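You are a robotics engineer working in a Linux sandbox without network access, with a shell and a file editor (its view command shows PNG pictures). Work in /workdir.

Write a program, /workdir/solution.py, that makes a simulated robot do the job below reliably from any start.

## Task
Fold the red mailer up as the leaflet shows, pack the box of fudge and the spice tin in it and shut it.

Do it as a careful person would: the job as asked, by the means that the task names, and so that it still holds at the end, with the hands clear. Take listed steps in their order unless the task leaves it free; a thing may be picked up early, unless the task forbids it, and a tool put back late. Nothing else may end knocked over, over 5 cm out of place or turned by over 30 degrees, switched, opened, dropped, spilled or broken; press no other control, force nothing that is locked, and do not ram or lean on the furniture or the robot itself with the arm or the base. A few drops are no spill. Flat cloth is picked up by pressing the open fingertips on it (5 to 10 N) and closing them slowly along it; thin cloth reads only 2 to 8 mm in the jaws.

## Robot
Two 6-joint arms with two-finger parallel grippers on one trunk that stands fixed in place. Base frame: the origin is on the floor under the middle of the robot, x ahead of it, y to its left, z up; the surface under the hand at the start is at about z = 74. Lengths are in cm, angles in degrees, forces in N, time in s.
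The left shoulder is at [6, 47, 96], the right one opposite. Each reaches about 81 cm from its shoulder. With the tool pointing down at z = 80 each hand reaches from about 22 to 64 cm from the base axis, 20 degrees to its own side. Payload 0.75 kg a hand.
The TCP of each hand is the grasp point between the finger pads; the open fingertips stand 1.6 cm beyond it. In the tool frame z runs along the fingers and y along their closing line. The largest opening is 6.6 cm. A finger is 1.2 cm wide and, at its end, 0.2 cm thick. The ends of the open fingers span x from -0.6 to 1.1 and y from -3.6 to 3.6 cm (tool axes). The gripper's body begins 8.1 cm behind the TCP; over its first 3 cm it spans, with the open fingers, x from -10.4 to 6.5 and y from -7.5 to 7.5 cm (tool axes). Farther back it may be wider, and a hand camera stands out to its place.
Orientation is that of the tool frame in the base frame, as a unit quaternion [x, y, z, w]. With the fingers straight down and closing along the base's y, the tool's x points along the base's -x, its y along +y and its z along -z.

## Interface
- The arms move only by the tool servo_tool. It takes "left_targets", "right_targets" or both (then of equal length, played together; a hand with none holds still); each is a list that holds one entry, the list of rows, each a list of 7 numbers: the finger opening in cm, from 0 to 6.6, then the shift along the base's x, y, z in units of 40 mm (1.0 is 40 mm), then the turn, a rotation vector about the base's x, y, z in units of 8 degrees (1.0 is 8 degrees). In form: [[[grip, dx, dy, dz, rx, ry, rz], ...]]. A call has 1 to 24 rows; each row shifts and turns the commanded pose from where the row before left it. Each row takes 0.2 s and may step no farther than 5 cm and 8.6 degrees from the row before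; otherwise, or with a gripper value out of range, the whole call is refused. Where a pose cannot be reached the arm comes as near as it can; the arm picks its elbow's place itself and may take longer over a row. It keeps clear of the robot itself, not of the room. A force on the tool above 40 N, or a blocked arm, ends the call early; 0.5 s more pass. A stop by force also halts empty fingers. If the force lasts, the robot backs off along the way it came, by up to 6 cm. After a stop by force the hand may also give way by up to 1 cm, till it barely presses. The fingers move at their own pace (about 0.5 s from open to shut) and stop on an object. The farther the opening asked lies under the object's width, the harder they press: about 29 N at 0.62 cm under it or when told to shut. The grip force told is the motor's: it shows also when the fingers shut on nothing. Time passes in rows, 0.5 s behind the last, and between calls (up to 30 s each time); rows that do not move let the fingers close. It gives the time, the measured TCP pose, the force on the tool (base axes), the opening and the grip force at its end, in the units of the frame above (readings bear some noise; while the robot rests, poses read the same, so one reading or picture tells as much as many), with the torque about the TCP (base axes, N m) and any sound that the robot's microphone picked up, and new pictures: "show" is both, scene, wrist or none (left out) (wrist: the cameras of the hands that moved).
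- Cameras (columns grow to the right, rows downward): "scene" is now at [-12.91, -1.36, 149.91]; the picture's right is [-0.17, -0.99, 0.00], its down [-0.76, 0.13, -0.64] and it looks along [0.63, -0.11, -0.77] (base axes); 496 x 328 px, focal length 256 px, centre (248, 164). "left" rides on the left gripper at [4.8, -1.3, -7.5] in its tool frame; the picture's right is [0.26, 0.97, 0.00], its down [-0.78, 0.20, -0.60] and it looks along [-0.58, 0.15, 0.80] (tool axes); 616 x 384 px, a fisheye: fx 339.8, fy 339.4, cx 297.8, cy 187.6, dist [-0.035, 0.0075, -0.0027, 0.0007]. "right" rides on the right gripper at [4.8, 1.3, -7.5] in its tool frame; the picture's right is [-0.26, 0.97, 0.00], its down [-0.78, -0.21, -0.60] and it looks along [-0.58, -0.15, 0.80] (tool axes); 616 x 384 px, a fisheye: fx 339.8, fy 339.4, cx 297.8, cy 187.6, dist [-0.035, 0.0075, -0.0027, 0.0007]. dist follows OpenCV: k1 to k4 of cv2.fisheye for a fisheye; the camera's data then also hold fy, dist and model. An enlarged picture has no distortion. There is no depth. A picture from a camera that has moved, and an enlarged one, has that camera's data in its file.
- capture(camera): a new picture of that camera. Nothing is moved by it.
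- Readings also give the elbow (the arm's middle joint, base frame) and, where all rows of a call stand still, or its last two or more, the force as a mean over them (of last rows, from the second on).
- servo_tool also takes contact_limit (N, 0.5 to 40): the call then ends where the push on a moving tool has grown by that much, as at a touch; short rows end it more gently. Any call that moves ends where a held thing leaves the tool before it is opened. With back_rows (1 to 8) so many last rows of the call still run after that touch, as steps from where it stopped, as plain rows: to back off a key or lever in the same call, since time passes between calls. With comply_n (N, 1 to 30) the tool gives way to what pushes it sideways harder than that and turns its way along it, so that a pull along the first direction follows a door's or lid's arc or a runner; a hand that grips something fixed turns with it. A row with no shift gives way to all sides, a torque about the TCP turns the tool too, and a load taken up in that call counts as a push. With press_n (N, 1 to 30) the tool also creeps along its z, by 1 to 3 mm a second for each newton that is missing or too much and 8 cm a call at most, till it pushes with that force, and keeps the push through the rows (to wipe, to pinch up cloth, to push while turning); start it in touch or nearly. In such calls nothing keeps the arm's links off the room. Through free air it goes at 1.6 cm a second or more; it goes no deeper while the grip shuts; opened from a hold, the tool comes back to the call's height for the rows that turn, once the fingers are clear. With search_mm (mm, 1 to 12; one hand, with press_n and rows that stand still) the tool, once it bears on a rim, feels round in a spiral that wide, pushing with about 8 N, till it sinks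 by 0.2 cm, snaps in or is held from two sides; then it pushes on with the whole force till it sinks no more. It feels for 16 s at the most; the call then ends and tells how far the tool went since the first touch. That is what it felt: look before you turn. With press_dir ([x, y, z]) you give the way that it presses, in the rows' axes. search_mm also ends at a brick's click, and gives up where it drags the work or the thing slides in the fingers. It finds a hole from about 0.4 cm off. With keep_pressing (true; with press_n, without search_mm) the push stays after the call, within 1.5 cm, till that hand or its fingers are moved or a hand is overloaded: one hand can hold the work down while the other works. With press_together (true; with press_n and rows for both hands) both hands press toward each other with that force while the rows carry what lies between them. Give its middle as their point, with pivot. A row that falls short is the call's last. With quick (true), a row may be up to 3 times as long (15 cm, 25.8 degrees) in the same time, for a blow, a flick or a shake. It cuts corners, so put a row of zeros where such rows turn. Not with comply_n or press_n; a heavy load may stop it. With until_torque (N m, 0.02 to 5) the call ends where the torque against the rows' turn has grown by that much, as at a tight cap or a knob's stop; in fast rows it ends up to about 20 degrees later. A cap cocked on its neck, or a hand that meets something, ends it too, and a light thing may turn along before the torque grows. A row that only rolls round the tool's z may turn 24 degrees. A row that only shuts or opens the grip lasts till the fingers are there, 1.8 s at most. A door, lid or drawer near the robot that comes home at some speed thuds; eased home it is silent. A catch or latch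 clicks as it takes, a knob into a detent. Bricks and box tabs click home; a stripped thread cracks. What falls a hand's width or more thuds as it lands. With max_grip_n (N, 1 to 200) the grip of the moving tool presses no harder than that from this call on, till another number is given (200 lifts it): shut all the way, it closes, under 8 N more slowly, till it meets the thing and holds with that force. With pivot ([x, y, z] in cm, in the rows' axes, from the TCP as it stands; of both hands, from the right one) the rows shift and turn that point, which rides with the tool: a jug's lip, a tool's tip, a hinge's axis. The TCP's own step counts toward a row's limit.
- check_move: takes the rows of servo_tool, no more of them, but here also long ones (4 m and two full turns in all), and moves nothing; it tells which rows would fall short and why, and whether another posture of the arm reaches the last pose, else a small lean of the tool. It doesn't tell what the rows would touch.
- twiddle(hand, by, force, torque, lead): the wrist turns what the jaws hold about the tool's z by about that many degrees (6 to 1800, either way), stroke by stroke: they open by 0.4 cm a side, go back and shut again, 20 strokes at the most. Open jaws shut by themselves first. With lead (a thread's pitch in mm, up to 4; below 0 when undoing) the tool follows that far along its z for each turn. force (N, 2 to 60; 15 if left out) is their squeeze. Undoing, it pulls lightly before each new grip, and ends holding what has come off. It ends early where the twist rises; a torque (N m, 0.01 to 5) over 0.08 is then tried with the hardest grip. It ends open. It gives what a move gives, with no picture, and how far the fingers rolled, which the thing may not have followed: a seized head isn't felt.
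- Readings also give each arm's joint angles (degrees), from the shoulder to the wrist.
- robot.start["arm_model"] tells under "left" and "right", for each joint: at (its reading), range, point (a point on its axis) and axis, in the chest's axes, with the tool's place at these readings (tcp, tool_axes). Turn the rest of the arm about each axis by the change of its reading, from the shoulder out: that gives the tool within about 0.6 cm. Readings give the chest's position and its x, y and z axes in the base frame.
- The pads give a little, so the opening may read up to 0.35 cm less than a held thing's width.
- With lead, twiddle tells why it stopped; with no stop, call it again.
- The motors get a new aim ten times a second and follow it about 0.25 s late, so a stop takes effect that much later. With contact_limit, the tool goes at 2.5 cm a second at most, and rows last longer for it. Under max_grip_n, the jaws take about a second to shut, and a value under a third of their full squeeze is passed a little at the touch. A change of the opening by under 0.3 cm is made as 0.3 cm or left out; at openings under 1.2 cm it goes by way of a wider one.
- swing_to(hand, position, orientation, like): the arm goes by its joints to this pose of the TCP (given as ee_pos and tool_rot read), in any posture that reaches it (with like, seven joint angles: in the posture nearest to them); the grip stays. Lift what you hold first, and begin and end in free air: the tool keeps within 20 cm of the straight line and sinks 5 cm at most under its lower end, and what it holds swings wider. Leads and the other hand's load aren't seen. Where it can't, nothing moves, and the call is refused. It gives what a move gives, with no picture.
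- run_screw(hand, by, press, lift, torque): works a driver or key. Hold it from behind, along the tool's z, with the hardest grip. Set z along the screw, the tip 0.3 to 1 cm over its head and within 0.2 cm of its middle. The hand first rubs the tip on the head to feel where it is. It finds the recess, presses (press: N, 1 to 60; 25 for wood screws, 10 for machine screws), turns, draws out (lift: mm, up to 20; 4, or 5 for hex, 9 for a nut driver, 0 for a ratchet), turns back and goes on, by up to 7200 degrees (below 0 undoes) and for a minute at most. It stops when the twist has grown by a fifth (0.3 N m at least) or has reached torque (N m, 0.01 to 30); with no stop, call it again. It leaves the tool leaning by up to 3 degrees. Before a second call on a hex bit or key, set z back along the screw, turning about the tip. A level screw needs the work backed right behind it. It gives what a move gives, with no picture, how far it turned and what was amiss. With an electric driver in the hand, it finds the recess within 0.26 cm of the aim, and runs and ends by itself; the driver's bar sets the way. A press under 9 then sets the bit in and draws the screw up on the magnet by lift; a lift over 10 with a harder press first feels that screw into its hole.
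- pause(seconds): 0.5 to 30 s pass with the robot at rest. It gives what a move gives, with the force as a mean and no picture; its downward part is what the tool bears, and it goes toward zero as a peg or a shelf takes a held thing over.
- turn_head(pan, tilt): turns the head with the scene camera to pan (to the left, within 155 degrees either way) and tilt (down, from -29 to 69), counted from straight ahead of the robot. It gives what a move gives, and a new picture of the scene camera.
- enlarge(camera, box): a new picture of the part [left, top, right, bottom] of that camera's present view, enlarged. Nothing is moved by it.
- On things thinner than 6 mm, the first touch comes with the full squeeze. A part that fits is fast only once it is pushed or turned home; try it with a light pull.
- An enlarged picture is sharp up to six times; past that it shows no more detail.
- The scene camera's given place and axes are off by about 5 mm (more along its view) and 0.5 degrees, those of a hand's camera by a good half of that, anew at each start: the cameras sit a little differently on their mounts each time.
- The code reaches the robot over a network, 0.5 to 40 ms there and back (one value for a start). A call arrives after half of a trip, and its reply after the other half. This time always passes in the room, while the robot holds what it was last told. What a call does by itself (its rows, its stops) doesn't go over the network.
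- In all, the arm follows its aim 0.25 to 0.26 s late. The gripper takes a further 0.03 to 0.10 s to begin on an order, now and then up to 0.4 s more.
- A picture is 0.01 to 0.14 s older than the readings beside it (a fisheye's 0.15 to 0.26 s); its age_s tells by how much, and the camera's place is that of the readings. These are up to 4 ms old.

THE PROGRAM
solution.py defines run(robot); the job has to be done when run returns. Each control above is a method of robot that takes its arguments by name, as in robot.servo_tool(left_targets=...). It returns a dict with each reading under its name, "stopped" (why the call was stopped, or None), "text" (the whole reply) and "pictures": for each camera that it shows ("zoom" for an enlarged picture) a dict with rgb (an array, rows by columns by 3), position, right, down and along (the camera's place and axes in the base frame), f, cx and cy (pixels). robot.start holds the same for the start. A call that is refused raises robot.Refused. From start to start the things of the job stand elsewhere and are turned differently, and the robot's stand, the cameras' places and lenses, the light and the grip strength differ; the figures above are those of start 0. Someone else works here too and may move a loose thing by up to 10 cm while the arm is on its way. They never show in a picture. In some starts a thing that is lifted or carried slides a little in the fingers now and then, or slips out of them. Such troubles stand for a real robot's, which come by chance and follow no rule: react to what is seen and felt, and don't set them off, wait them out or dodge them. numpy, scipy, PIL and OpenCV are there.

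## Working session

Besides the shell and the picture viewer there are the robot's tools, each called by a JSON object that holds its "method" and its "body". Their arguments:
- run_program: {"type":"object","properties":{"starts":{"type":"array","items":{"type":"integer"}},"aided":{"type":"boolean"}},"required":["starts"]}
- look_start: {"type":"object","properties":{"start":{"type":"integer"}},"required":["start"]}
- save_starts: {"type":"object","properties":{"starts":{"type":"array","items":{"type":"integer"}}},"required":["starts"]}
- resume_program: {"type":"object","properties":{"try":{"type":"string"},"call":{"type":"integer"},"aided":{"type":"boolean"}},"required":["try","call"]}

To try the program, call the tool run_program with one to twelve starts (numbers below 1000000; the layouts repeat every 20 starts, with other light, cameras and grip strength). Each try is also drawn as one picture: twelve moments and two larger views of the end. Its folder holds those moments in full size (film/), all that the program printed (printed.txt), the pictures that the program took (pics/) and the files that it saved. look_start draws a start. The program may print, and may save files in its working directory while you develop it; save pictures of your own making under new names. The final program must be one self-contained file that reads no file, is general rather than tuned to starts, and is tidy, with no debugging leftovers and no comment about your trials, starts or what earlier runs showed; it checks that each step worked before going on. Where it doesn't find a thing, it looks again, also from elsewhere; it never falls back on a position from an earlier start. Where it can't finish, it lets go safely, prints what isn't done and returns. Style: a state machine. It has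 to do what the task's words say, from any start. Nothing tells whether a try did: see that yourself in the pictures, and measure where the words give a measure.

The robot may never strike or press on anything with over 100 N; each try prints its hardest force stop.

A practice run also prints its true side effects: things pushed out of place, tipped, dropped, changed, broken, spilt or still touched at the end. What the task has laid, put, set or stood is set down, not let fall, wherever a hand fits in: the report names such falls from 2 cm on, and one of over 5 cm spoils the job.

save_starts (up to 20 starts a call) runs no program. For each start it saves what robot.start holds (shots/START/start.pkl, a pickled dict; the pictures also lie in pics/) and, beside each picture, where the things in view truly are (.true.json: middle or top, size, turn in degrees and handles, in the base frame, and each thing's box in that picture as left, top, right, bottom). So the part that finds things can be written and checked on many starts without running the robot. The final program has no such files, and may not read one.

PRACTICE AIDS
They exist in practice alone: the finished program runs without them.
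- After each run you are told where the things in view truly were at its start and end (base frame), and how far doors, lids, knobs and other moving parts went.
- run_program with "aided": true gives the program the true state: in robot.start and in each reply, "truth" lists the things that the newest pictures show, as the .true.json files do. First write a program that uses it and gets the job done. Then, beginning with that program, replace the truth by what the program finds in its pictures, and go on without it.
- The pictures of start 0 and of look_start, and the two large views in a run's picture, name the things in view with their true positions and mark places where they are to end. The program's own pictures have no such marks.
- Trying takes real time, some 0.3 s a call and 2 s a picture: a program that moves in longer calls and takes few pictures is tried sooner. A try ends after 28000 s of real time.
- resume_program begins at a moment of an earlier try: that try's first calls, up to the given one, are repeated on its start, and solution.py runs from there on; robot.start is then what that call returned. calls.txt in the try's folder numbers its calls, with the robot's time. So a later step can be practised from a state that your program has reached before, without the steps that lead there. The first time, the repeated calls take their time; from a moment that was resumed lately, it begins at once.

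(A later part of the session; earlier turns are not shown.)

```bash
cd /workdir; ls runs | tail -15; wc -l src/*.py; for s in 60 63 49 70 75 44 25; do echo "=== $s"; grep -e ^Trouble -e "^   at " -e "^Not done" -e ^END runs/048_start$s/log.txt | cut -c1-220 | head -30; done
```

```text
047_start52
047_start54
047_start57
048_start25
048_start28
048_start44
048_start49
048_start60
048_start63
048_start70
048_start73
048_start75
048_start76
048_start79
048_start98
   219 src/a_core.py
   248 src/b_arms.py
   140 src/c_model.py
   221 src/d_calib.py
   226 src/d_sight.py
    90 src/e_eyes.py
   204 src/f_poses.py
   158 src/g_plan.py
   262 src/h_moves.py
   213 src/i_fold.py
   273 src/j_pack.py
   103 src/k_lid.py
   246 src/l_job.py
  2603 total
=== 60
Trouble at 'fold the front wall up': stopped in row 18 (left hand): the force on the tool passed its limit at 40 N (the readings are from after the stop); the commanded pose is now the measured one.
   at front_wall > crease > follow
Trouble at 'fold the back wall and the left wall': the tabs of the left wall did not click.
   at left_side > seat_wall
Trouble at 'fold the back wall and the left wall': the mailer is not where it was.
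   at left_side > raise_side > get_under > look
Trouble at 'fold the back wall and the left wall': found no way to slide the blank.
   at left_side > bring > slide > slide_ways
Trouble at 'fold the back wall and the left wall': found no way to slide the blank.
   at left_side > bring > slide > slide_ways
Not done: fold the back wall and the left wall, and all that follows.
END t 884.6 calls 551 wall 2325
=== 63
Trouble at 'set the goods aside': a way is out of the right hand's reach.
   at clear_table > make_room > shift > pick > line > follow
Trouble at 'fold the front wall up': something is in the way of the right fingertips.
   at front_wall > bring > slide > touch
Trouble at 'fold the front wall up': something is in the way of the right fingertips.
   at front_wall > bring > slide > touch
Trouble at 'fold the front wall up': something is in the way of the right fingertips.
   at front_wall > bring > slide > touch
Trouble at 'fold the front wall up': something is in the way of the right fingertips.
   at front_wall > bring > slide > touch
Not done: fold the front wall up, and all that follows.
END t 226.3 calls 140 wall 455
=== 49
Trouble at 'set the goods aside': the spice tin is not where it was.
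   at clear_table > make_room > shift > pick > sight_from
Trouble at 'set the goods aside': the spice tin is out of reach.
   at clear_table > make_room > shift > draw_near
Trouble at 'set the goods aside': the spice tin is out of reach.
   at clear_table > make_room > shift > draw_near
Trouble at 'set the goods aside': the spice tin is out of reach.
   at clear_table > make_room > shift > draw_near
Not done: set the goods aside, and all that follows.
END t 116.6 calls 76 wall 192
=== 70
Trouble at 'fold the wings and the flap in and shut the lid': the right hand missed the wing.
   at shut_lid > fold_wing > check_pinch
Trouble at 'fold the wings and the flap in and shut the lid': the left hand missed the wing.
   at shut_lid > fold_wing > check_pinch
Trouble at 'press the lid home': the lid did not stay down.
   at press_home
Trouble at 'press the lid home': the lid did not stay down.
   at press_home
Trouble at 'press the lid home': the lid did not stay down.
   at press_home
Trouble at 'press the lid home': the lid did not stay down.
   at press_home
Not done: press the lid home, and all that follows.
END t 1398.0 calls 806 wall 3297
=== 75
Trouble at 'pack the fudge and the tin': stopped in row 10 (left hand): the held thing left the tool; the commanded pose is now the measured one.
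   at pack_goods > pack > line > follow
Trouble at 'pack the fudge and the tin': the box of fudge is out of reach.
   at pack_goods > shift > draw_near
Trouble at 'pack the fudge and the tin': the box of fudge is out of reach.
   at pack_goods > shift > draw_near
Trouble at 'pack the fudge and the tin': the box of fudge is out of reach.
   at pack_goods > shift > draw_near
Not done: pack the fudge and the tin, and all that follows.
END t 1011.1 calls 610 wall 2570
=== 44
Trouble at 'fold the front wall up': the front wall did not stay up.
   at front_wall
Trouble at 'pack the fudge and the tin': the spice tin is not where it was.
   at pack_goods > pack > pick > sight_from
Trouble at 'press the lid home': the lid did not stay down.
   at press_home
Trouble at 'press the lid home': the lid did not stay down.
   at press_home
Trouble at 'press the lid home': the lid did not stay down.
   at press_home
Trouble at 'press the lid home': the lid did not stay down.
   at press_home
Not done: press the lid home, and all that follows.
END t 1494.5 calls 862 wall 3438
=== 25
Trouble at 'fold the wings and the flap in and shut the lid': could not bring the mailer into reach.
   at shut_lid > bring
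Trouble at 'fold the wings and the flap in and shut the lid': could not bring the mailer into reach.
   at shut_lid > bring
Trouble at 'fold the wings and the flap in and shut the lid': could not bring the mailer into reach.
   at shut_lid > bring
Trouble at 'fold the wings and the flap in and shut the lid': could not bring the mailer into reach.
   at shut_lid > bring
Not done: fold the wings and the flap in and shut the lid, and all that follows.
END t 2370.5 calls 1173 wall 4351
```

```bash
cd /workdir; cat src/l_job.py src/j_pack.py
```

```text
# --------------------------------------------------------------------------
# The job as a state machine
# --------------------------------------------------------------------------
ATTEMPTS = 6
STANDING = {"lid": 4, "back": 1.5}


class Job(Folding, Packing, Closing):
    """Each state starts and ends with the hands free, checks its own result and names the next state."""

    def __init__(self, rig):
        super().__init__(rig)
        self.keep_out = None

    def survey(self):
        """find the mailer and the goods"""
        for pan in (3, 28, -22):
            blank = find_mailer(self.eyes.turn_head(pan, 54), Mailer(35, 10, -90), 180)
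            if blank:
                break
        else:
            raise Trouble("did not find the mailer")
        self.mailer = self.eyes.calibrate(blank, ASIDE)
        view = self.eyes.scene()
        self.room, self.items = Room(view, self.mailer), {}
        self.search([FUDGE, TIN])
        self.room = Room(view, self.mailer, self.items.values())
        self.plan = Plan(self.rig, self.room)
        return self.clear_table

    def make_room(self):
        """Set aside the goods that lie where the card or the fingers will pass."""
        for _ in range(9):
            self.find_goods()
            in_the_way = [item for item in self.items.values() if self.keep_out(item.points).min() < 1.0]
            if not in_the_way:
                self.withdraw(*HANDS)
                return
            self.shift(min(in_the_way, key=lambda item: from_shoulder("left", item.p)), self.keep_out)
        raise Trouble("could not make room for the mailer")

    def clear_table(self):
        """set the goods aside"""
        before, self.keep_out = self.mailer, Distances(self.plan.swept(self.mailer))
        self.make_room()
        self.look(slack=1.5)
        return self.front_wall if apart(before, self.mailer) < 2.0 else self.clear_table

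    def front_wall(self):
        """fold the front wall up"""
        self.make_room()
        self.bring("front wall")
        self.pin(FRONT_PINS[0])
        self.pry("right", FRONT_EDGE)
        self.let_go("left")
        self.look(slack=1.2, loose={"front": 8})
        self.pin(FRONT_PINS[1])
        self.crease("right", FRONT_WALL, FRONT_CREASE, 30)
        self.expect({"front ear L": -12.0, "front ear R": -12.0})
        self.let_go("left")
        self.withdraw("left")
        self.look(slack=1.2, loose={"front": 12, "front ear L": 5, "front ear R": 5})
        if self.mailer.angles["front"] < 60:
            raise Trouble("the front wall did not stay up")
        self.expect({"front": FRONT_REST})
        return self.front_ears

    def front_ears(self):
        """fold the front ears in"""
        if not self.rig["right"].can_reach(front_pinch(self.mailer, "R")):
            self.bring("left front ear")
        self.pinch_front_wall("R")
        self.carry(["right"], "left front ear")
        self.look(slack=1.2)
        self.fold_front_ear("L")
        self.look(loose={"front ear L": 10})
        self.pinch_front_wall("L")
        self.release_front_wall("R")
        self.carry(["left"], "right front ear")
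        self.look(slack=1.2)
        self.fold_front_ear("R")
        self.carry(["left"], "back ears")
        self.release_front_wall("L")
        self.withdraw(*HANDS)
        self.look(slack=1.2, loose={"front ear L": 5, "front ear R": 10})
        if min(self.mailer.angles["front ear " + side] for side in SIDES) < 75:
            raise Trouble("a front ear did not stay in")
        return self.back_ears

    def back_ears(self):
        """fold the back ears in"""
        self.make_room()
        for side, hand in reversed(HAND_OF.items()):
            fold = BACK_EARS[side]
            if self.mailer.angles[fold.name] < 75:
                self.bring("back ears")
                self.pin(EAR_PINS[side])
                self.pry(hand, fold)
                self.crease(hand, fold, EAR_CREASE, 3)
                self.let_go(OTHER[hand])
                self.withdraw(*HANDS)
                self.look(slack=1.2, loose={fold.name: 10})
                if self.mailer.angles[fold.name] < 75:
                    raise Trouble("a back ear did not stay in")
        return self.left_side

    def left_side(self):
        """fold the back wall and the left wall"""
        self.make_room()
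        if self.mailer.angles["back"] < 25:
            self.bring("back ears")
            self.pinch_back_ears(FIRST_PINCHES)
            self.turn_back_wall(HANDS, BACK_HALFWAY, 8, BACK_HALFWAY + 1)
            self.carry(HANDS, "left side")
            self.let_go("left", 2.4)
            self.look(slack=1.2, loose={"back": 4})
        else:
            self.look(slack=1.2, loose={"back": 20})
            self.bring("left side")
        self.pinch_back_ears({"L": SECOND_PINCH})
        self.let_go("right", 2.4)
        self.come_down({"right": astride(self.mailer, "R", CARD, 3.0, 0.4)}, above=0.5)
        self.push_down("right", 4)
        self.hold_down("right", 18)
        self.note("astride")
        self.turn_back_wall(["left"], 89, 1.3, 64)
        self.clamp_ears()
        self.let_go("left", 2.4, 88.0)
        self.expect({"back ear L": 93.0})
        heard = self.rig.clicks
        self.raise_side("L")
        self.roll_side("L")
        self.seat_wall("L", heard)
        self.let_go("right", 2.4)
        self.let_go("left", 2.4)
        self.withdraw(*HANDS)
        self.look(slack=1.5, loose=STANDING)
        return self.right_side

    def right_side(self):
        """fold the right wall"""
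        self.make_room()
        self.bring("right side")
        self.come_down({"left": wall_pinch(self.mailer, "L", 0.8, 2.6)}, above=0.3, height=84.0)
        self.rig.line("left", wall_pinch(self.mailer, "L", 0.8, 1.5), step=0.3)
        self.clamp("left")
        self.check_pinch("left", "the left wall", 3)
        heard = self.rig.clicks
        self.raise_side("R")
        self.roll_side("R")
        self.let_go("left", 2.4)
        self.seat_wall("R", heard)
        self.let_go("right", 2.4)
        self.withdraw(*HANDS)
        self.look(slack=1.5, loose=STANDING)
        return self.pack_goods

    def pack_goods(self):
        """pack the fudge and the tin"""
        for _ in range(14):
            self.packed |= {goods for goods in PACKED if goods not in {*self.items, *self.packed} and self.seen_in_box(goods)}
            if self.packed == set(PACKED):
                return self.shut_lid
            self.find_goods()
            item = next(self.items[goods] for goods in PACKED if goods in self.items)
            ready = [hand for hand in HANDS if self.plan.suits("pack " + hand, self.mailer)]
            grasp = self.plan_grasp(item, ready, (PITCH, 20.0)) or self.plan_grasp(item, HANDS, (PITCH, 20.0))
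            if grasp is None:
                self.shift(item, Distances(grown(footprint(self.mailer.corners()), 6.0)))
            elif grasp.hand not in ready:
                self.bring("pack " + grasp.hand)
            else:
                self.pack(grasp)
                self.withdraw(grasp.hand)
                self.look(slack=1.2, loose=STANDING)
        raise Trouble("could not pack the goods")

    def shut_lid(self):
        """fold the wings and the flap in and shut the lid"""
        self.bring("lid")
        self.expect({"back": 90.0, "lid": 0.0})
        self.hold_lid("L")
        self.look()
        self.fold_wing("R")
        self.leave_lid("L", (-2.8, 2.0, 4.0), (8.0, 2.0, 4.0))
        self.look()
        self.fold_wing("L")
        self.leave_lid("L", *LEAVING)
        self.look()
        self.fold_flap()
        self.leave_lid("R", *LEAVING)
        self.look()
        self.hold_wall_top()
        self.lower_lid()
        self.let_go("right")
        self.withdraw("right")
        return self.press_home

    def press_home(self):
        """press the lid home"""
        self.look(slack=1.2)
        self.press_lid()
        self.withdraw(*HANDS)
        self.look(slack=1.2)
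        self.see_lid()
        if self.mailer.angles["lid"] < 84:
            raise Trouble("the lid did not stay down")
        return None

    def let_everything_go(self):
        """Put back what is carried, and take the hands away; one that holds the mailer goes last."""
        if self.load:
            self.put_back()
        for hand in sorted(HANDS, key=lambda hand: self.rig[hand].grip == SHUT):
            self.let_go(hand, min(OPEN, self.rig[hand].width + 1.6), 86.0)
        if self.room:
            self.withdraw(*HANDS)

    def recover(self):
        """After a trouble: free the hands and see how things lie now."""
        try:
            self.let_everything_go()
            if self.room:
                self.look(slack=2.0, loose={name: 8 for name, angle in self.mailer.angles.items() if 0 < angle and abs(angle - 90) > 1.5})
        except Trouble as trouble:
            print(f"Trouble while letting go: {trouble}.")

    def run(self):
        state, failures = self.survey, 0
        while state:
            try:
                state, failures = state(), 0
            except Trouble as trouble:
                print(f"Trouble at '{state.__doc__}': {trouble}.")
                failures += 1
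                self.recover()
                if failures == ATTEMPTS:
                    print(f"Not done: {state.__doc__}, and all that follows.")
                    return
        print("The mailer is folded, packed and shut.")


def run(robot):
    Job(Rig(robot)).run()


# --------------------------------------------------------------------------
# Picking the goods up and setting them down
# --------------------------------------------------------------------------
Grasp = namedtuple("Grasp", "hand item pitch")
Load = namedtuple("Load", "hand held home")
PACKING_ROLL = -100.0
RAISED = {hand: moved(pose, [2.0, 20.0 * MIRROR[hand], 8.0]) for hand, pose in ASIDE.items()}
LOOKING_IN = {hand: (np.array([47.0, -25.0 * s, 96.0]), hand_frame([0, 0, 0], [1, 0, 0], [0, -s, 0]), OPEN) for hand, s in MIRROR.items()}


def holding(held, goal, unpitch=0.0):
    """The hand's pose that brings a held item to a goal."""
    R = goal.R @ rot_y(unpitch) @ held.R.T
    return goal.p - R @ held.p, R, SHUT


def from_shoulder(hand, point):
    return np.linalg.norm((point - SHOULDER[hand])[..., :2], axis=-1)


class Packing(Moves):
    """Moves on the fudge and the tin."""

    def __init__(self, rig):
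        super().__init__(rig)
        self.items, self.packed, self.load = {}, set(), None

    def others(self, item):
        return [other for goods, other in self.items.items() if goods is not item.goods]

    def sight(self, goods, near, radius):
        """Look for one of the goods round a point with the scene camera."""
        camera = self.eyes.zoom(np.array([*near[:2], TABLE]), radius + 6)
        item = find_item(camera, goods, disc(near, radius))
        return item and (fit_item(camera, item, [0.8, 0.8, 0, 0, 0, 8]) or item)

    def search(self, wanted):
        """Search the table for some goods with the scene camera, the hands aside, and then with the hands' cameras."""
        for poses, cameras in ((ASIDE, ["scene"]), (RAISED, ["scene", *HANDS]), (LOOKING_IN, HANDS)):
            self.travel(poses)
            for name in cameras:
                camera = self.eyes.zoom(np.array([38.0, 0.0, TABLE]), 42) if name == "scene" else self.eyes.hand(name)
                for goods in wanted:
                    item = find_item(camera, goods, self.room.top)
                    item = item and (self.sight(goods, item.p, 5.0) or (item if name in HANDS else None))
                    print("   search", name, goods.name, item and (f1(item.p), f1(item.yaw)))  # dev
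                    if item:
                        self.items[goods] = item
                wanted = [goods for goods in wanted if goods not in self.items]
                if not wanted:
                    return
        raise Trouble("did not find the " + " or the ".join(goods.name for goods in wanted))

    def find_goods(self):
        """Search for the goods whose place is unknown or is seen to be bare."""
        view = self.eyes.scene()
        self.items = {goods: item for goods, item in self.items.items()
                      if is_green(sample(view["image"], project(view, (item.points + item.p) / 2))).mean() < 0.6}
        missing = [goods for goods in PACKED if goods not in self.items and goods not in self.packed]
        if missing:
            self.withdraw(*HANDS)
            self.search(missing)

    def sight_from(self, hand, item, radius):
        """Look for an item with a hand's camera, which also tells the hand's height; the item's turn changes as little as it can."""
        camera = self.eyes.hand(hand)
        seen = fit_item(camera, find_item(camera, item.goods, disc(item.p, radius)) or item, [0.8, 0.8, 0.6, 0, 0, 8])
        if seen is None:
            raise Trouble(f"the {item.goods.name} is not where it was")
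        self.rig[hand].base[2] += item.p[2] - seen.p[2]
        print("   height corrected by", f1(item.p[2] - seen.p[2], 2))  # dev
        return Item.lying(item.goods, *seen.p[:2], item.yaw + (wrap(seen.yaw - item.yaw, 180) if item.goods is FUDGE else 0))

    def finger_room(self, hand, item, pitch):
        """How far a hand that takes an item keeps from everything else; below 0 where it cannot reach."""
        pose = grasp_at(item, pitch)
        if not self.rig[hand].can_reach([pose, moved(pose, 4 * UP), moved(pose, 9 * UP)], 4):
            return -1.0
        return min([self.mailer.clearance([pose, moved(pose, 5 * UP)]) - 1.0, self.room.gap(hand_cloud(pose)) - 0.5]
                   + [distance_to_hand(other.points, pose) for other in self.others(item)])

    def plan_grasp(self, item, hands=HANDS, pitches=(PITCH, 20.0, 27.0, 33.0, 38.0)):
        """The best way to take an item, which is turned to suit it, or None."""
        options = []
        for hand in hands:
            for turn in range(0, 360, 180 if item.goods is FUDGE else 15):
                turned = item.changed(np.array([0, 0, 0, 0, 0, turn]))
                for pitch in pitches:
                    room = self.finger_room(hand, turned, pitch)
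                    if room > 0.3:
                        q = self.rig[hand].joints(*grasp_at(turned, pitch)[:2])
                        merit = min(room, 2.0) + min(joint_margin(q), 30) / 20 - pitch / 7 - abs(q[5] - PACKING_ROLL) / 110
                        options.append((merit, Grasp(hand, turned, pitch)))
                        break
        return max(options, key=lambda option: option[0])[1] if options else None

    def lies_safely(self, item, keep_out=None):
        """Whether an item would lie well on the table, clear of the other one and of some map cells."""
        points = item.points
        return (self.room.past_edge(points).max() < -2.0 and self.room.gap(points) > 2.5 and (keep_out is None or keep_out(points).min() > 3.0)
                and all(cdist(points, other.points).min() > 3.5 for other in self.others(item)))

    def find_spot(self, grasp, taker, pitches, keep_out=None):
        """The nearest place to set a grasped item down from which the hand `taker` can take it again, or None."""
        hand, item, pitch = grasp
        start = self.rig[hand].joints(*grasp_at(item, pitch)[:2])

        def twist(placed):
            q = self.rig[hand].joints(*grasp_at(placed, pitch)[:2])
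            return np.inf if q is None else np.abs(q - start).max()

        spots = np.stack(np.meshgrid(MAP_X[::4], MAP_Y[::4], [TABLE]), -1).reshape(-1, 3)
        spots = spots[(self.room.past_edge(spots) < -4.5) & (from_shoulder(hand, spots) < 60) & (from_shoulder(taker, spots) < 59)]
        for spot in sorted(spots, key=lambda spot: np.linalg.norm(spot - item.p)):
            away = np.degrees(np.arctan2(*(spot - SHOULDER[hand])[1::-1]))
            for placed in sorted((Item.lying(item.goods, *spot[:2], away + turn) for turn in range(-60, 61, 30)), key=twist):
                if self.lies_safely(placed, keep_out) and self.finger_room(hand, placed, pitch) > 1.5 and self.plan_grasp(placed, [taker], pitches):
                    return placed
        return None

    def holds(self, hand, goods):
        return abs(self.rig[hand].width - goods.width + 0.1) < 0.5

    def pick(self, grasp):
        """Take an item off the table; its place is forgotten until it is set down."""
        hand, item, pitch = grasp
        rig, arm = self.rig, self.rig[hand]
        del self.items[item.goods]
        self.withdraw(OTHER[hand])
        self.come_down({hand: grasp_at(item, pitch)}, above=5.5)
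        for radius in (6.0, 1.5, 1.5):
            item = self.sight_from(hand, item, radius)
            off = grasp_at(item, pitch)[0] - arm.pose[0]
            print("   seen", f1(item.p, 2), f1(item.yaw), "off", f1(off, 2))  # dev
            if radius < 2 and abs(off @ item.R[:, 1]) < 0.25:
                break
            rig.line(hand, moved(grasp_at(item, pitch), 2.6 * UP), free=True, settle=1)
        rig.line(hand, moved(grasp_at(item, pitch), 0.5 * UP), step=0.5, free=True)
        self.push_down(hand, 3)
        self.note("on table")
        if arm.tips[2] > TABLE + 1.3:
            raise Trouble(f"a finger came down on the {item.goods.name}")
        for force in (6, 9):
            if arm.tips[2] > TABLE + 0.45:
                self.push_down(hand, force)
                self.note("pushed on")
        rig.line(hand, moved(arm.pose, 0.25 * UP), free=True)
        rig.follow({hand: [moved(arm.target, 0, SHUT)]}, settle=8, max_grip_n=item.goods.squeeze)
        self.note("gripped")
        if not self.holds(hand, item.goods):
            raise Trouble(f"the fingers missed the {item.goods.name}")
        p, R, _ = arm.pose
        self.load = Load(hand, Item(item.goods, [(item.p - p) @ R[:, 0], 0.0, PAD[2]], R.T @ item.R), item)
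        rig.line(hand, moved(arm.target, 1.5 * UP), moved(arm.target, 3.2 * UP), free=True, carrying=True)

    def check_load(self):
        if not self.holds(self.load.hand, self.load.held.goods):
            raise Trouble(f"the {self.load.held.goods.name} slipped out of the fingers")

    def see_load(self):
        """Find how the carried item sits in the fingers, with the hand's camera."""
        hand, held, _ = self.load
        self.check_load()
        seen = fit_item(in_axes(self.eyes.hand(hand), *self.rig[hand].pose[:2]), held, [0.7, 0.1, 0.3, 1.0, 7.0, 1.5])
        print("   in hand", f1(held.p, 2), "->", seen and (f1(seen.p, 2), f1(to_rotvec(held.R.T @ seen.R))))  # dev
        self.load = self.load._replace(held=seen or held)

    def bear(self, pose):
        """Carry the load to a pose of the hand."""
        hand, held, _ = self.load
        self.rig.follow({hand: self.route(hand, pose, held=held)}, free=True, carrying=True)
        self.check_load()

    def set_down(self, *way):
        """Lower the load along some poses and then till it rests, and let go."""
        hand = self.load.hand
        if way:
            self.rig.line(hand, *way, step=0.6, carrying=True)
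        self.push_down(hand, 3, rows=6 if way else 24)
        self.note("set down")
        self.load = None
        self.open_fingers(hand, min(OPEN, self.rig[hand].width + 0.6))

    def lay_down(self, spot):
        """Carry the load low over the table and leave it at a spot."""
        hand, pose = self.load.hand, holding(self.load.held, spot)
        self.bear(moved(pose, 3.4 * UP))
        self.set_down(moved(pose, 0.6 * UP))
        self.items[spot.goods] = spot
        self.let_go(hand, OPEN)
        self.note("transferred")

    def put_back(self):
        """Leave what is still carried where it was taken from, or failing that right below the hand."""
        hand, held, home = self.load
        try:
            self.check_load()
            if self.mailer.clearance([self.rig[hand].pose]) < 3.0:
                self.rise(hand, height=82.0, carrying=True)
            self.lay_down(home)
        except Trouble:
            if self.load and self.holds(hand, held.goods):
                self.set_down()
        self.load = None

    def draw_near(self, item):
        """Hook two fingertips behind an item that lies too far off to take, and draw it within reach."""
        hand = min(HANDS, key=lambda hand: from_shoulder(hand, item.p))
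        back, margin = toward_shoulder(hand, item.p), min(-self.room.past_edge(item.p), 6.0) - 0.5
        for length in (4.0, 6.0, 8.0, 10.0, 12.0, 15.0):
            for turn in (0, 15, -15, 30, -30, 45, -45):
                way = rot_z(turn) @ back
                end = Item(item.goods, item.p + length * way, item.R)
                R = hand_frame(38 * back, np.cross(UP, way), back)
                behind = tips_at(item.p - 0.15 * UP - (((item.p - item.corners) @ way).max() + 2.0) * way, R, 3.0)
                if (from_shoulder(hand, end.p) < (58.0 if item.goods is FUDGE else 63.0) and -self.room.past_edge(end.p) > margin
                        and self.rig[hand].can_reach([behind, moved(behind, 8 * UP)]) and self.room.gap(hand_cloud(behind)) > 0.3
                        and self.mailer.clearance([moved(behind, f * length * way) for f in (0, 0.3, 0.6, 1.1)]) > 0.8
                        and all(np.linalg.norm(other.p - end.p) > 10.0 for other in self.others(item))):
                    del self.items[item.goods]
                    self.withdraw(OTHER[hand])
                    self.come_down({hand: behind}, above=0.3, height=82.0)
                    self.rig.line(hand, moved(behind, (length + 1.2) * way), moved(behind, length * way), step=0.5)
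                    self.note("drawn")
                    self.withdraw(hand)
                    self.search([item.goods])
                    return
        raise Trouble(f"the {item.goods.name} is out of reach")

    def shift(self, item, keep_out):
        """One step toward having an item clear of some map cells and easy to take: straight there, or by way of the other hand."""
        grasps = sorted(filter(None, (self.plan_grasp(item, [hand]) for hand in HANDS)), key=lambda grasp: grasp.pitch)
        options = [(grasp, grasp.hand, [PITCH], keep_out) for grasp in grasps] + [(grasp, OTHER[grasp.hand], [PITCH, 20.0], None) for grasp in grasps]
        for grasp, *wish in options:
            spot = self.find_spot(grasp, *wish)
            if spot:
                print("   shift", item.goods.name, grasp.hand, grasp.pitch, f1(item.p), "to", f1(spot.p), f1(spot.yaw), "for", wish[0])  # dev
                self.pick(grasp)
                self.lay_down(spot)
                return
        self.draw_near(item)

    def pack(self, grasp):
        """Take an item, lift it over the side wall and set it down in the box."""
        hand, goods = grasp.hand, grasp.item.goods
        rig, arm, (U, V, _) = self.rig, self.rig[hand], self.mailer.axes.T
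        self.pick(grasp)
        self.see_load()
        unpitch = next((a for a in (0, 5, 10, 15, 20, 25) for pose in [holding(self.load.held, packed(self.mailer, goods), a)]
                        if arm.can_reach([pose, moved(pose, 7 * UP)]) and pose[1][:, 2] @ V < sind(19)), 0)

        def over(back, height, u=PACKED[goods][0]):
            return moved(holding(self.load.held, packed(self.mailer, goods, back), unpitch), height * UP + (u - PACKED[goods][0]) * U)

        low, high = over(2.0, 3.0, 18 * MIRROR[hand]), over(2.0, 7.3, 16 * MIRROR[hand])
        self.bear(low if arm.can_reach([low]) else high)
        rig.line(hand, high, over(2.0, 7.3), step=2.0, free=True, carrying=True)
        self.look(hand, loose={"lid": 4, "back": 1.5})
        self.see_load()
        self.set_down(over(0.0, 7.3), over(0.0, 0.3), moved(over(0.0, 0.2), -0.45 * U * (goods is TIN)))
        inward = np.sign(PACKED[goods][2]) * U
        rig.line(hand, moved(arm.pose, 2.5 * UP), moved(arm.pose, 8.5 * UP + 1.0 * inward - V), free=True)
        self.note("packed")

    def seen_in_box(self, goods):
        """Whether something pale lies on an item's half of the red floor."""
        m, side = self.mailer, np.sign(PACKED[goods][0])
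        camera = self.eyes.zoom(m.at(0, 0, 3), 12)
        rgb = sample(camera["image"], project(camera, [[m.at(side * u, v, 2.2) for u in np.arange(0.8, 7, 0.4)] for v in np.arange(-1.5, 4.5, 0.4)]))
        print("   pale", f1(np.mean(rgb[..., 1] > 0.52 * rgb[..., 0]), 2))  # dev
        return np.mean(rgb[..., 1] > 0.52 * rgb[..., 0]) > 0.2
```

```bash
cd /workdir; cat src/h_moves.py src/k_lid.py
```

```text
# --------------------------------------------------------------------------
# Getting the hands to the mailer, holding it and moving it about
# --------------------------------------------------------------------------
ASIDE = {hand: (np.array([27.0, -50.0 * s, 97.0]), tool_frame(-UP, [0, 1, 0]), OPEN) for hand, s in MIRROR.items()}


class Moves:
    """What both hands do at every stage."""

    def __init__(self, rig):
        self.rig, self.eyes = rig, Eyes(rig)
        self.mailer = self.room = self.plan = None

    def expect(self, angles):
        self.mailer = self.mailer.changed(angles=angles)

    def look(self, *hands, slack=0.8, loose=()):
        """Bring the mailer's place and its loose creases up to date; with little slack it must not have moved far."""
        before = self.mailer
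        self.mailer = self.eyes.follow_mailer(before, hands, slack, dict(loose))
        if slack < 1.0 and apart(before, self.mailer) > 4.0:
            raise Trouble("the mailer is not where it was")

    def rest_pose(self, hand):
        s = -MIRROR[hand]
        return np.array([31.0, 5.0 + 27.0 * s, 95.0]), hand_frame([0, 0, 0], [1, 0, 0], [0, -s, 0]), self.rig[hand].grip

    def rise(self, *hands, height=84.0, **options):
        """Up until the fingertips are at a height: straight, or slanting as little as the other hand and the arms' reach allow."""
        low = [self.rig[hand] for hand in hands if self.rig[hand].tips[2] < height - 0.5]
        for ahead, aside in ((0, 0), (0, 0.15), (0.2, 0.15), (0, 0.4), (0.4, 0.4), (0, 0.8)) if low else ():
            ways = {arm.hand: through([arm.pose, moved(arm.pose, (height - arm.tips[2]) * np.array([ahead, -aside * MIRROR[arm.hand], 1.0]))], 2.5) for arm in low}
            if not self.rig.hindrance(ways):
                self.rig.follow(ways, free=True, **options)
                return
        if low:
            raise Trouble("found no way up for the hands")

    def leeway(self, pose, other):
        """How far a hand keeps from the other hand, the robot's platform, the mailer and the things on the table."""
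        return min(hands_gap(pose, other), platform_gap(pose), self.mailer.clearance([pose]), self.room.gap(hand_cloud(pose)))

    def route(self, hand, goal, other=None, held=None):
        """A way through free air, straight by the joints or round by some roomy poses.

        held is a carried item in the tool's axes; it is kept low, but clear of the table.
        """
        arm, other = self.rig[hand], other or self.rig[OTHER[hand]].pose
        start, s, load, card = arm.target, MIRROR[hand], held and held.points, self.mailer.standing()
        floor = min((p + R @ TIP)[2] for p, R, _ in (start, goal)) - 0.5

        def aloft(pose):
            p, R, _ = pose
            return moved(pose, UP * max(0.0, floor - (p + R @ TIP)[2], TABLE + 2.3 - (p + load @ R.T)[:, 2].min() if held else 0.0))

        def leeway(pose):
            if not held:
                return self.leeway(pose, other)
            points = pose[0] + load @ pose[1].T
            return min(self.leeway(moved(pose, 0, held.goods.width), other), cdist(points, card).min(), self.room.gap(points))

        need = min(1.8, leeway(start) - 0.3, leeway(goal) - 0.3)
        shifts = [(0, 0, 0), (0, 0, 4), (0, 0, 8), (-1, -7 * s, 3), (-2, -14 * s, 6), (-7, 0, 4), (-14, 0, 6), (-4, 7 * s, 4)]
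        shifts += [(0, -4 * s, 0), (3, -8 * s, 0), (-4, -4 * s, 0)] if held else []
        poses = [moved(end, np.array(shift)) for end in (start, goal) for shift in shifts] + [self.rest_pose(hand)]
        last, rest = len(shifts), len(poses) - 1

        @lru_cache(maxsize=None)
        def leg(a, b):
            if a == b:
                return []
            if b == last or arm.can_reach([poses[b]]):
                way = [aloft(pose) for pose in arm.joint_way(poses[b], poses[a])]
                if all(leeway(pose) > need and joint_margin(arm.joints(*pose[:2])) > -2 for pose in way):
                    return way + way[-1:] * (b != last)
            return None

        def length(chain):
            return sum(np.linalg.norm((poses[a][0] - poses[b][0]) * [1, 1, 4 if held else 1]) + 2 * (a != b) for a, b in zip(chain, chain[1:]))

        for chain in sorted(((0, a, *middle, last + b, last) for a in range(last) for b in range(last) for middle in ((), (rest,))), key=length):
            if all(leg(a, b) is not None for a, b in zip(chain, chain[1:])):
                return [pose for a, b in zip(chain, chain[1:]) for pose in leg(a, b)]
        raise Trouble(f"found no free way for the {hand} hand")

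    def travel(self, goals):
        """Move hands through free air, together where their ways keep apart."""
        if len(goals) == 2:
            try:
                ways = {hand: self.route(hand, goals[hand], goals[OTHER[hand]]) for hand in HANDS}
            except Trouble:
                ways = None
            if ways and min(hands_gap(*[way[min(k, len(way) - 1)] for way in ways.values()]) for k in range(max(map(len, ways.values())))) > 2:
                self.rig.follow(ways, free=True)
                return
        for hand in sorted(goals, key=lambda hand: -hands_gap(goals[hand], self.rig[OTHER[hand]].pose)):
            self.rig.follow({hand: self.route(hand, goals[hand])}, free=True)

    def withdraw(self, *hands):
        self.rise(*hands)
        goals = {hand: self.rest_pose(hand) for hand in hands}
        self.travel({hand: goal for hand, goal in goals.items() if steps_between(self.rig[hand].pose, goal, 2.0, 8.0) > 1})

    def come_down(self, poses, above=0.7, height=83.0):
        """Bring hands from above to a little over some poses."""
        self.travel({hand: moved(pose, UP * max(above + 1, height - (pose[0] + pose[1] @ TIP)[2])) for hand, pose in poses.items()})
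        for gap, step in ((above + 1, 2.5), (above, 0.6)):
            self.rig.follow({hand: through([self.rig[hand].target, moved(pose, UP * gap)], step) for hand, pose in poses.items()}, free=True)

    def push_down(self, hand, force, **options):
        """Push straight down; the soft arm needs a command that slants toward its shoulder for that."""
        return self.rig.press(hand, force, unit(-UP + 0.3 * toward_shoulder(hand, self.rig[hand].tips)), **options)

    def hold_down(self, hand, force):
        """From a light touch, build up a push that lasts."""
        for _ in range(3):
            if not (self.push_down(hand, force / 2, rows=4) or self.push_down(hand, force, keep_pressing=True)):
                return
        raise Trouble(f"the {hand} hand could not hold the mailer down")

    def touch(self, hand):
        """Lower the fingertips onto flat card, and correct the hand's own height by that."""
        arm = self.rig[hand]
        for _ in range(3):
            self.push_down(hand, 4)
            R = arm.pose[1]
            error = TABLE + CARD - (arm.tips[2] - 0.5 * abs(R[2, 0]) - (arm.width / 2 + 0.1) * abs(R[2, 1]))
            print("   touch", hand, f1(error, 2))  # dev
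            if error > -0.9:
                arm.base[2] += min(error, 0.8)
                return
        raise Trouble(f"something is in the way of the {hand} fingertips")

    def open_fingers(self, hand, opening):
        """Open the fingers, and only then lift the limit on their squeeze."""
        pose = moved(self.rig[hand].target, 0, opening)
        self.rig.follow({hand: [pose]}, settle=2)
        self.rig.follow({hand: [pose]}, max_grip_n=200)

    def let_go(self, hand, opening=None, height=84.0):
        """Take the load off a hand, open it and lift it clear; one that points sideways first draws back."""
        arm = self.rig[hand]
        if arm.force[2] > 12:
            self.push_down(hand, 3)
        if opening is not None:
            self.open_fingers(hand, opening)
        backward = -arm.pose[1][:, 2]
        if backward[2] < 0.6:
            self.rig.line(hand, moved(arm.pose, 9 * backward), free=True)
        self.rise(hand, height=height)

    def pin(self, pin):
        """Hold the base down with shut fingertips."""
        self.come_down({pin.hand: pinning(self.mailer, pin)}, above=0.5)
        self.touch(pin.hand)
        self.hold_down(pin.hand, 21)
        self.note("pinned")

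    def clamp(self, hand):
        """Pinch what stands between the fingers, with their tips pressed on the base."""
        self.push_down(hand, 4)
        self.rig[hand].grip = SHUT
        self.push_down(hand, 5, rows=8, max_grip_n=200)
        self.hold_down(hand, 18)
        self.note("clamped")

    def check_pinch(self, hand, what, layers):
        if not layers * CARD - 0.2 < self.rig[hand].width < layers * CARD + 0.45:
            raise Trouble(f"the {hand} hand missed {what}")

    def carry(self, hands, stage):
        """Slide the mailer to a stage's place with the hands that pinch it."""
        m, goal = self.mailer, self.plan.places[stage]
        if apart(m, goal) < 0.6:
            return
        holds = [(hand, self.rig[hand].target) for hand in hands]
        places = self.plan.way(m, goal, holds)
        ways = {hand: [carried(pose, m, place) for place in places[1:]] for hand, pose in holds}
        for free in set(HANDS) - set(hands):
            if min(hands_gap(pose, self.rig[free].pose) for pose in ways[OTHER[free]]) < 1.5:
                self.withdraw(free)
        self.rig.follow(ways, settle=2)
        self.mailer = places[-1]
        self.note("carried")

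    def slide_ways(self, places):
        """A way for a fingertip of each hand on flat card, along as many of some places as the hands can follow."""
        m, options = places[0], {hand: [] for hand in HANDS}
        spots = [("base", 0, 0), ("lid", 0, 17), ("flap", 0, 25)] + [(f"{name} {side}", s * u, v) for side, s in SIDES.items()
                                                                     for name, u, v in (("outer", 12, 0), ("inner", 19, 0), ("wing", 10.5, 17.5))]
        panels = m.panel_poses()
        for name, *spot in spots + [("base", -5.5, 0.5), ("base", 5.5, 0.5)]:
            points = [place.at(*spot, CARD) for place in places]
            for hand in HANDS if panels[name][0][2, 2] > 0.998 else ():
                for lean, turn in ((0, 0), (15, 0), (30, 0), (42, 0), (0, 45), (15, 45), (30, 45)):
                    poses = [tips_at(point, hand_frame(lean * back, np.cross(UP, camera), camera))
                             for point in points for back in [toward_shoulder(hand, point)] for camera in [rot_z(-MIRROR[hand] * turn) @ back]]
                    count = next((k for k, (point, pose) in enumerate(zip(points, poses)) if self.room.past_edge(point) > -1.0
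                                  or self.room.gap(hand_cloud(pose)) < 1.5 or not self.rig[hand].can_reach([pose, moved(pose, 9 * UP)], 5)), len(poses))
                    if count > 2 and m.clearance([poses[0], poses[0]]) > 1.0:
                        options[hand].append((40.0 * count / len(poses) - 0.1 * lean - 0.02 * turn, spot, poses[:count]))
        pairs = sorted(((min(a[0], b[0]) + 0.6 * min(np.hypot(*np.subtract(a[1], b[1])), 32), a[2], b[2])
                        for a in options["left"] for b in options["right"]), key=lambda pair: -pair[0])
        for _, left, right in pairs:
            both = list(zip(left, right))
            if all(a[0][1] > b[0][1] and hands_gap(a, b) > 2.5 for a, b in both[::4] + both[-1:]):
                return {"left": left[:len(both)], "right": right[:len(both)]}
        raise Trouble("found no way to slide the blank")

    def slide(self, goal):
        """Slide the blank toward a place with a fingertip of each hand on it."""
        rig, ways = self.rig, self.slide_ways(self.plan.way(self.mailer, goal))
        self.come_down({hand: ways[hand][0] for hand in HANDS}, above=1.5)
        self.look()
        rig.follow({hand: through([rig[hand].target, moved(ways[hand][0], 0.5 * UP)], 0.6) for hand in HANDS}, free=True)
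        for hand in HANDS:
            self.touch(hand)
            self.push_down(hand, 9)
        before = np.array([rig[hand].tips for hand in HANDS])
        ways = {hand: [moved(pose, UP * (rig[hand].tips[2] - TABLE - CARD)) for pose in ways[hand][1:]] for hand in HANDS}
        for _ in range(4):
            rig.follow(ways, settle=1, press_n=9, press_dir=[0.0, 0.0, -1.0])
            self.note("sliding")
            if max(np.linalg.norm((ways[hand][-1][0] - rig[hand].pose[0])[:2]) for hand in HANDS) < 0.3:
                break
            ways = {hand: through([rig[hand].pose, ways[hand][-1]], 0.5) for hand in HANDS}
        after = np.array([rig[hand].tips for hand in HANDS])
        turn = wrap(np.degrees(np.angle(complex(*(after[0] - after[1])[:2]) / complex(*(before[0] - before[1])[:2]))))
        centre = after.mean(0) + rot_z(turn) @ (self.mailer.at(0, 0) - before.mean(0))
        self.mailer = Mailer(centre[0], centre[1], self.mailer.yaw + turn, self.mailer.angles)
        self.withdraw(*HANDS)

    def move_box(self, stage):
        """Take the box by a finished side wall and slide it to a stage's place."""
        m = self.mailer
        for side, hand in HAND_OF.items():
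            pose = wall_pinch(m, side, 4.0, 3.0)
            ends = [pose, carried(pose, m, self.plan.places[stage])]
            if m.angles["inner " + side] > 80 and self.rig[hand].can_reach(ends + [moved(end, 6 * UP) for end in ends]):
                self.come_down({hand: pose}, above=0.0, height=84.0)
                self.rig.follow({hand: [moved(pose, 0, SHUT)]}, settle=4, max_grip_n=200)
                self.check_pinch(hand, "the side wall", 3)
                self.carry([hand], stage)
                self.let_go(hand, 3.0)
                self.withdraw(hand)
                return
        raise Trouble("cannot reach the box to move it")

    def bring(self, stage):
        """See to it that the mailer lies where a stage can be done."""
        for _ in range(12):
            if self.plan.suits(stage, self.mailer):
                return
            self.withdraw(*HANDS)
            if self.mailer.angles["inner L"] > 80:
                self.move_box(stage)
            else:
                self.slide(self.plan.places[stage])
            self.look(slack=1.5)
        raise Trouble("could not bring the mailer into reach")


# --------------------------------------------------------------------------
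# Shutting the lid
# --------------------------------------------------------------------------
class Closing(Moves):
    """Moves on the lid, its wings and its flap."""

    def hold_lid(self, side):
        """Pinch the standing lid from the side, over its flat wing."""
        hand = HAND_OF[side]
        ready, near, *hold = wing_sweep(self.mailer, side, ((8.5, 2.5, 5.0), (-2.8, 2.5, 5.0), (-2.8, 0.8, 1.6), (-2.8, 0.0, SHUT)))
        self.travel({hand: ready})
        self.rig.line(hand, near, step=1.5, free=True)
        self.rig.line(hand, *hold, step=0.5, settle=4, max_grip_n=200)
        self.note("lid held")
        self.check_pinch(hand, "the lid", 1)

    def fold_wing(self, side):
        """Sweep a wing over and pinch it to the lid."""
        hand = HAND_OF[side]
        ready, *sweep = wing_sweep(self.mailer, side, ((8.0, -2.8, 1.5), *SWEEP))
        self.travel({hand: ready})
        self.rig.line(hand, sweep[0], step=1.5, free=True)
        self.rig.follow({hand: through(sweep[:-1], 0.8)})
        self.rig.line(hand, sweep[-1], step=0.5, settle=3, max_grip_n=200)
        self.note("wing pinched")
        self.check_pinch(hand, "the wing", 2)
        self.expect({"wing " + side: 170.0})

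    def leave_lid(self, side, *steps):
        self.rig.line(HAND_OF[side], *wing_sweep(self.mailer, side, steps), step=0.9, free=True)
        self.expect({"wing " + side: min(self.mailer.angles["wing " + side], 94.0)})
        self.note("lid left")

    def fold_flap(self):
        """With the lid held: sweep the flap over and keep it and the lid in a wedge."""
        beside, *sweep = flap_sweep(self.mailer)
        self.travel({"left": beside})
        self.rig.line("left", sweep[0], step=1.5, free=True)
        for part in (sweep[:4], sweep[3:5], sweep[4:], [sweep[-1], wedge(self.mailer, self.mailer.angles["lid"])]):
            self.rig.follow({"left": through(part, 0.8)}, settle=1)
        self.expect({"flap": FLAP_ANGLE - 3})
        self.note("flap")

    def hold_wall_top(self):
        self.come_down({"right": wall_top(self.mailer)}, above=0.5)
        self.rig.press("right", 4)
        self.rig.press("right", 15, keep_pressing=True)
        self.note("wall top held")

    def tuck_flap(self):
        """Lower the lid in the wedge till the flap is behind the front wall; returns by how much the command leads the hand."""
        m, lead = self.mailer, np.zeros(3)
        self.rig.follow({"left": [wedge(m, angle) for angle in range(4, 41, 4)]})
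        for flap in FLAP_ANGLE + np.array([0, 4, 8]):
            for angles in (range(42, 49, 3), range(51, 59, 2), range(59, TUCKED + 1, 2)):
                self.rig.follow({"left": [moved(wedge(m, angle, flap), lead) for angle in angles]}, settle=1)
                lead = self.rig.insist("left", wedge(m, angles[-1], flap), lead)
                print("   lead", f1(lead, 2))  # dev
                self.note("lowering")
            if np.linalg.norm(wedge(m, TUCKED, flap)[0] - self.rig["left"].pose[0]) < 0.5:
                return lead
            self.rig.follow({"left": [wedge(m, angle, flap) for angle in range(TUCKED - 3, 39, -3)]})
            lead = np.zeros(3)
        raise Trouble("something keeps the lid from going down")

    def lower_lid(self):
        """Tuck the flap in, let it go, and push the lid on down with the rear fingertip."""
        m, lead = self.mailer, self.tuck_flap()
        for steps in (((TUCKED, 5.5, -12, 5.6), (TUCKED + 3, 6.0, -6)), ((80, 6.4, 0), (88, 6.8, 6))):
            self.rig.line("left", *[moved(on_lid(m, *step), lead * UP) for step in steps], step=0.5)
            self.note("shutting")
        self.rise("left", height=TABLE + 10.5)
        self.expect({"lid": 85.0, "flap": 92.0, "wing L": 90.0, "wing R": 90.0})

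    def press_lid(self):
        """Press the lid home near its front edge."""
        arm = self.rig["left"]
        self.come_down({"left": lid_front(self.mailer)}, above=2.2, height=85.0)
        self.rig.line("left", moved(arm.target, -2.0 * UP), step=0.3)
        self.push_down("left", 6)
        self.push_down("left", 14, rows=10)
        self.rig.call("pause", seconds=15)
        self.note("pressed")
        self.let_go("left")
        self.expect({"lid": 90.0, "flap": 90.0})

    def see_lid(self):
        """Find the lid's angle from the white frame printed on it; a lid that hides the frame counts as half open."""
        camera = self.eyes.zoom(self.mailer.at(0, 0, 5), 14)
        u, v = np.meshgrid(np.arange(-8.4, 8.45, 0.1), np.arange(-6.0, 6.05, 0.1))
        off_line = np.maximum(np.abs(u) - 6.68, np.abs(v) - 4.29)[12:-12, 12:-12].astype("f4")

        def likeness(angle, turn):
            R, t = self.mailer.changed((0, 0, turn), {"back": 90.0, "lid": angle}).panel_poses()["lid"]
            rgb = np.nan_to_num(sample(camera["image"], project(camera, np.dstack([u, v + 17.14, 0 * u - CARD / 2]) @ R.T + t)))
            return np.nan_to_num(cv2.matchTemplate(rgb[..., 1] / (rgb[..., 0] + 1), np.exp(-(off_line / 0.15) ** 2), cv2.TM_CCOEFF_NORMED,
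                                                   mask=(np.abs(off_line) < 0.55).astype("f4")), posinf=0).max()

        score, angle = max((likeness(angle, turn), angle) for angle in range(96, 50, -2) for turn in (-2, -1, 0, 1, 2))
        self.expect({"lid": float(angle) if score > 0.5 else 45.0})
        self.note(f"lid seen {angle} {score:.2f}")
```

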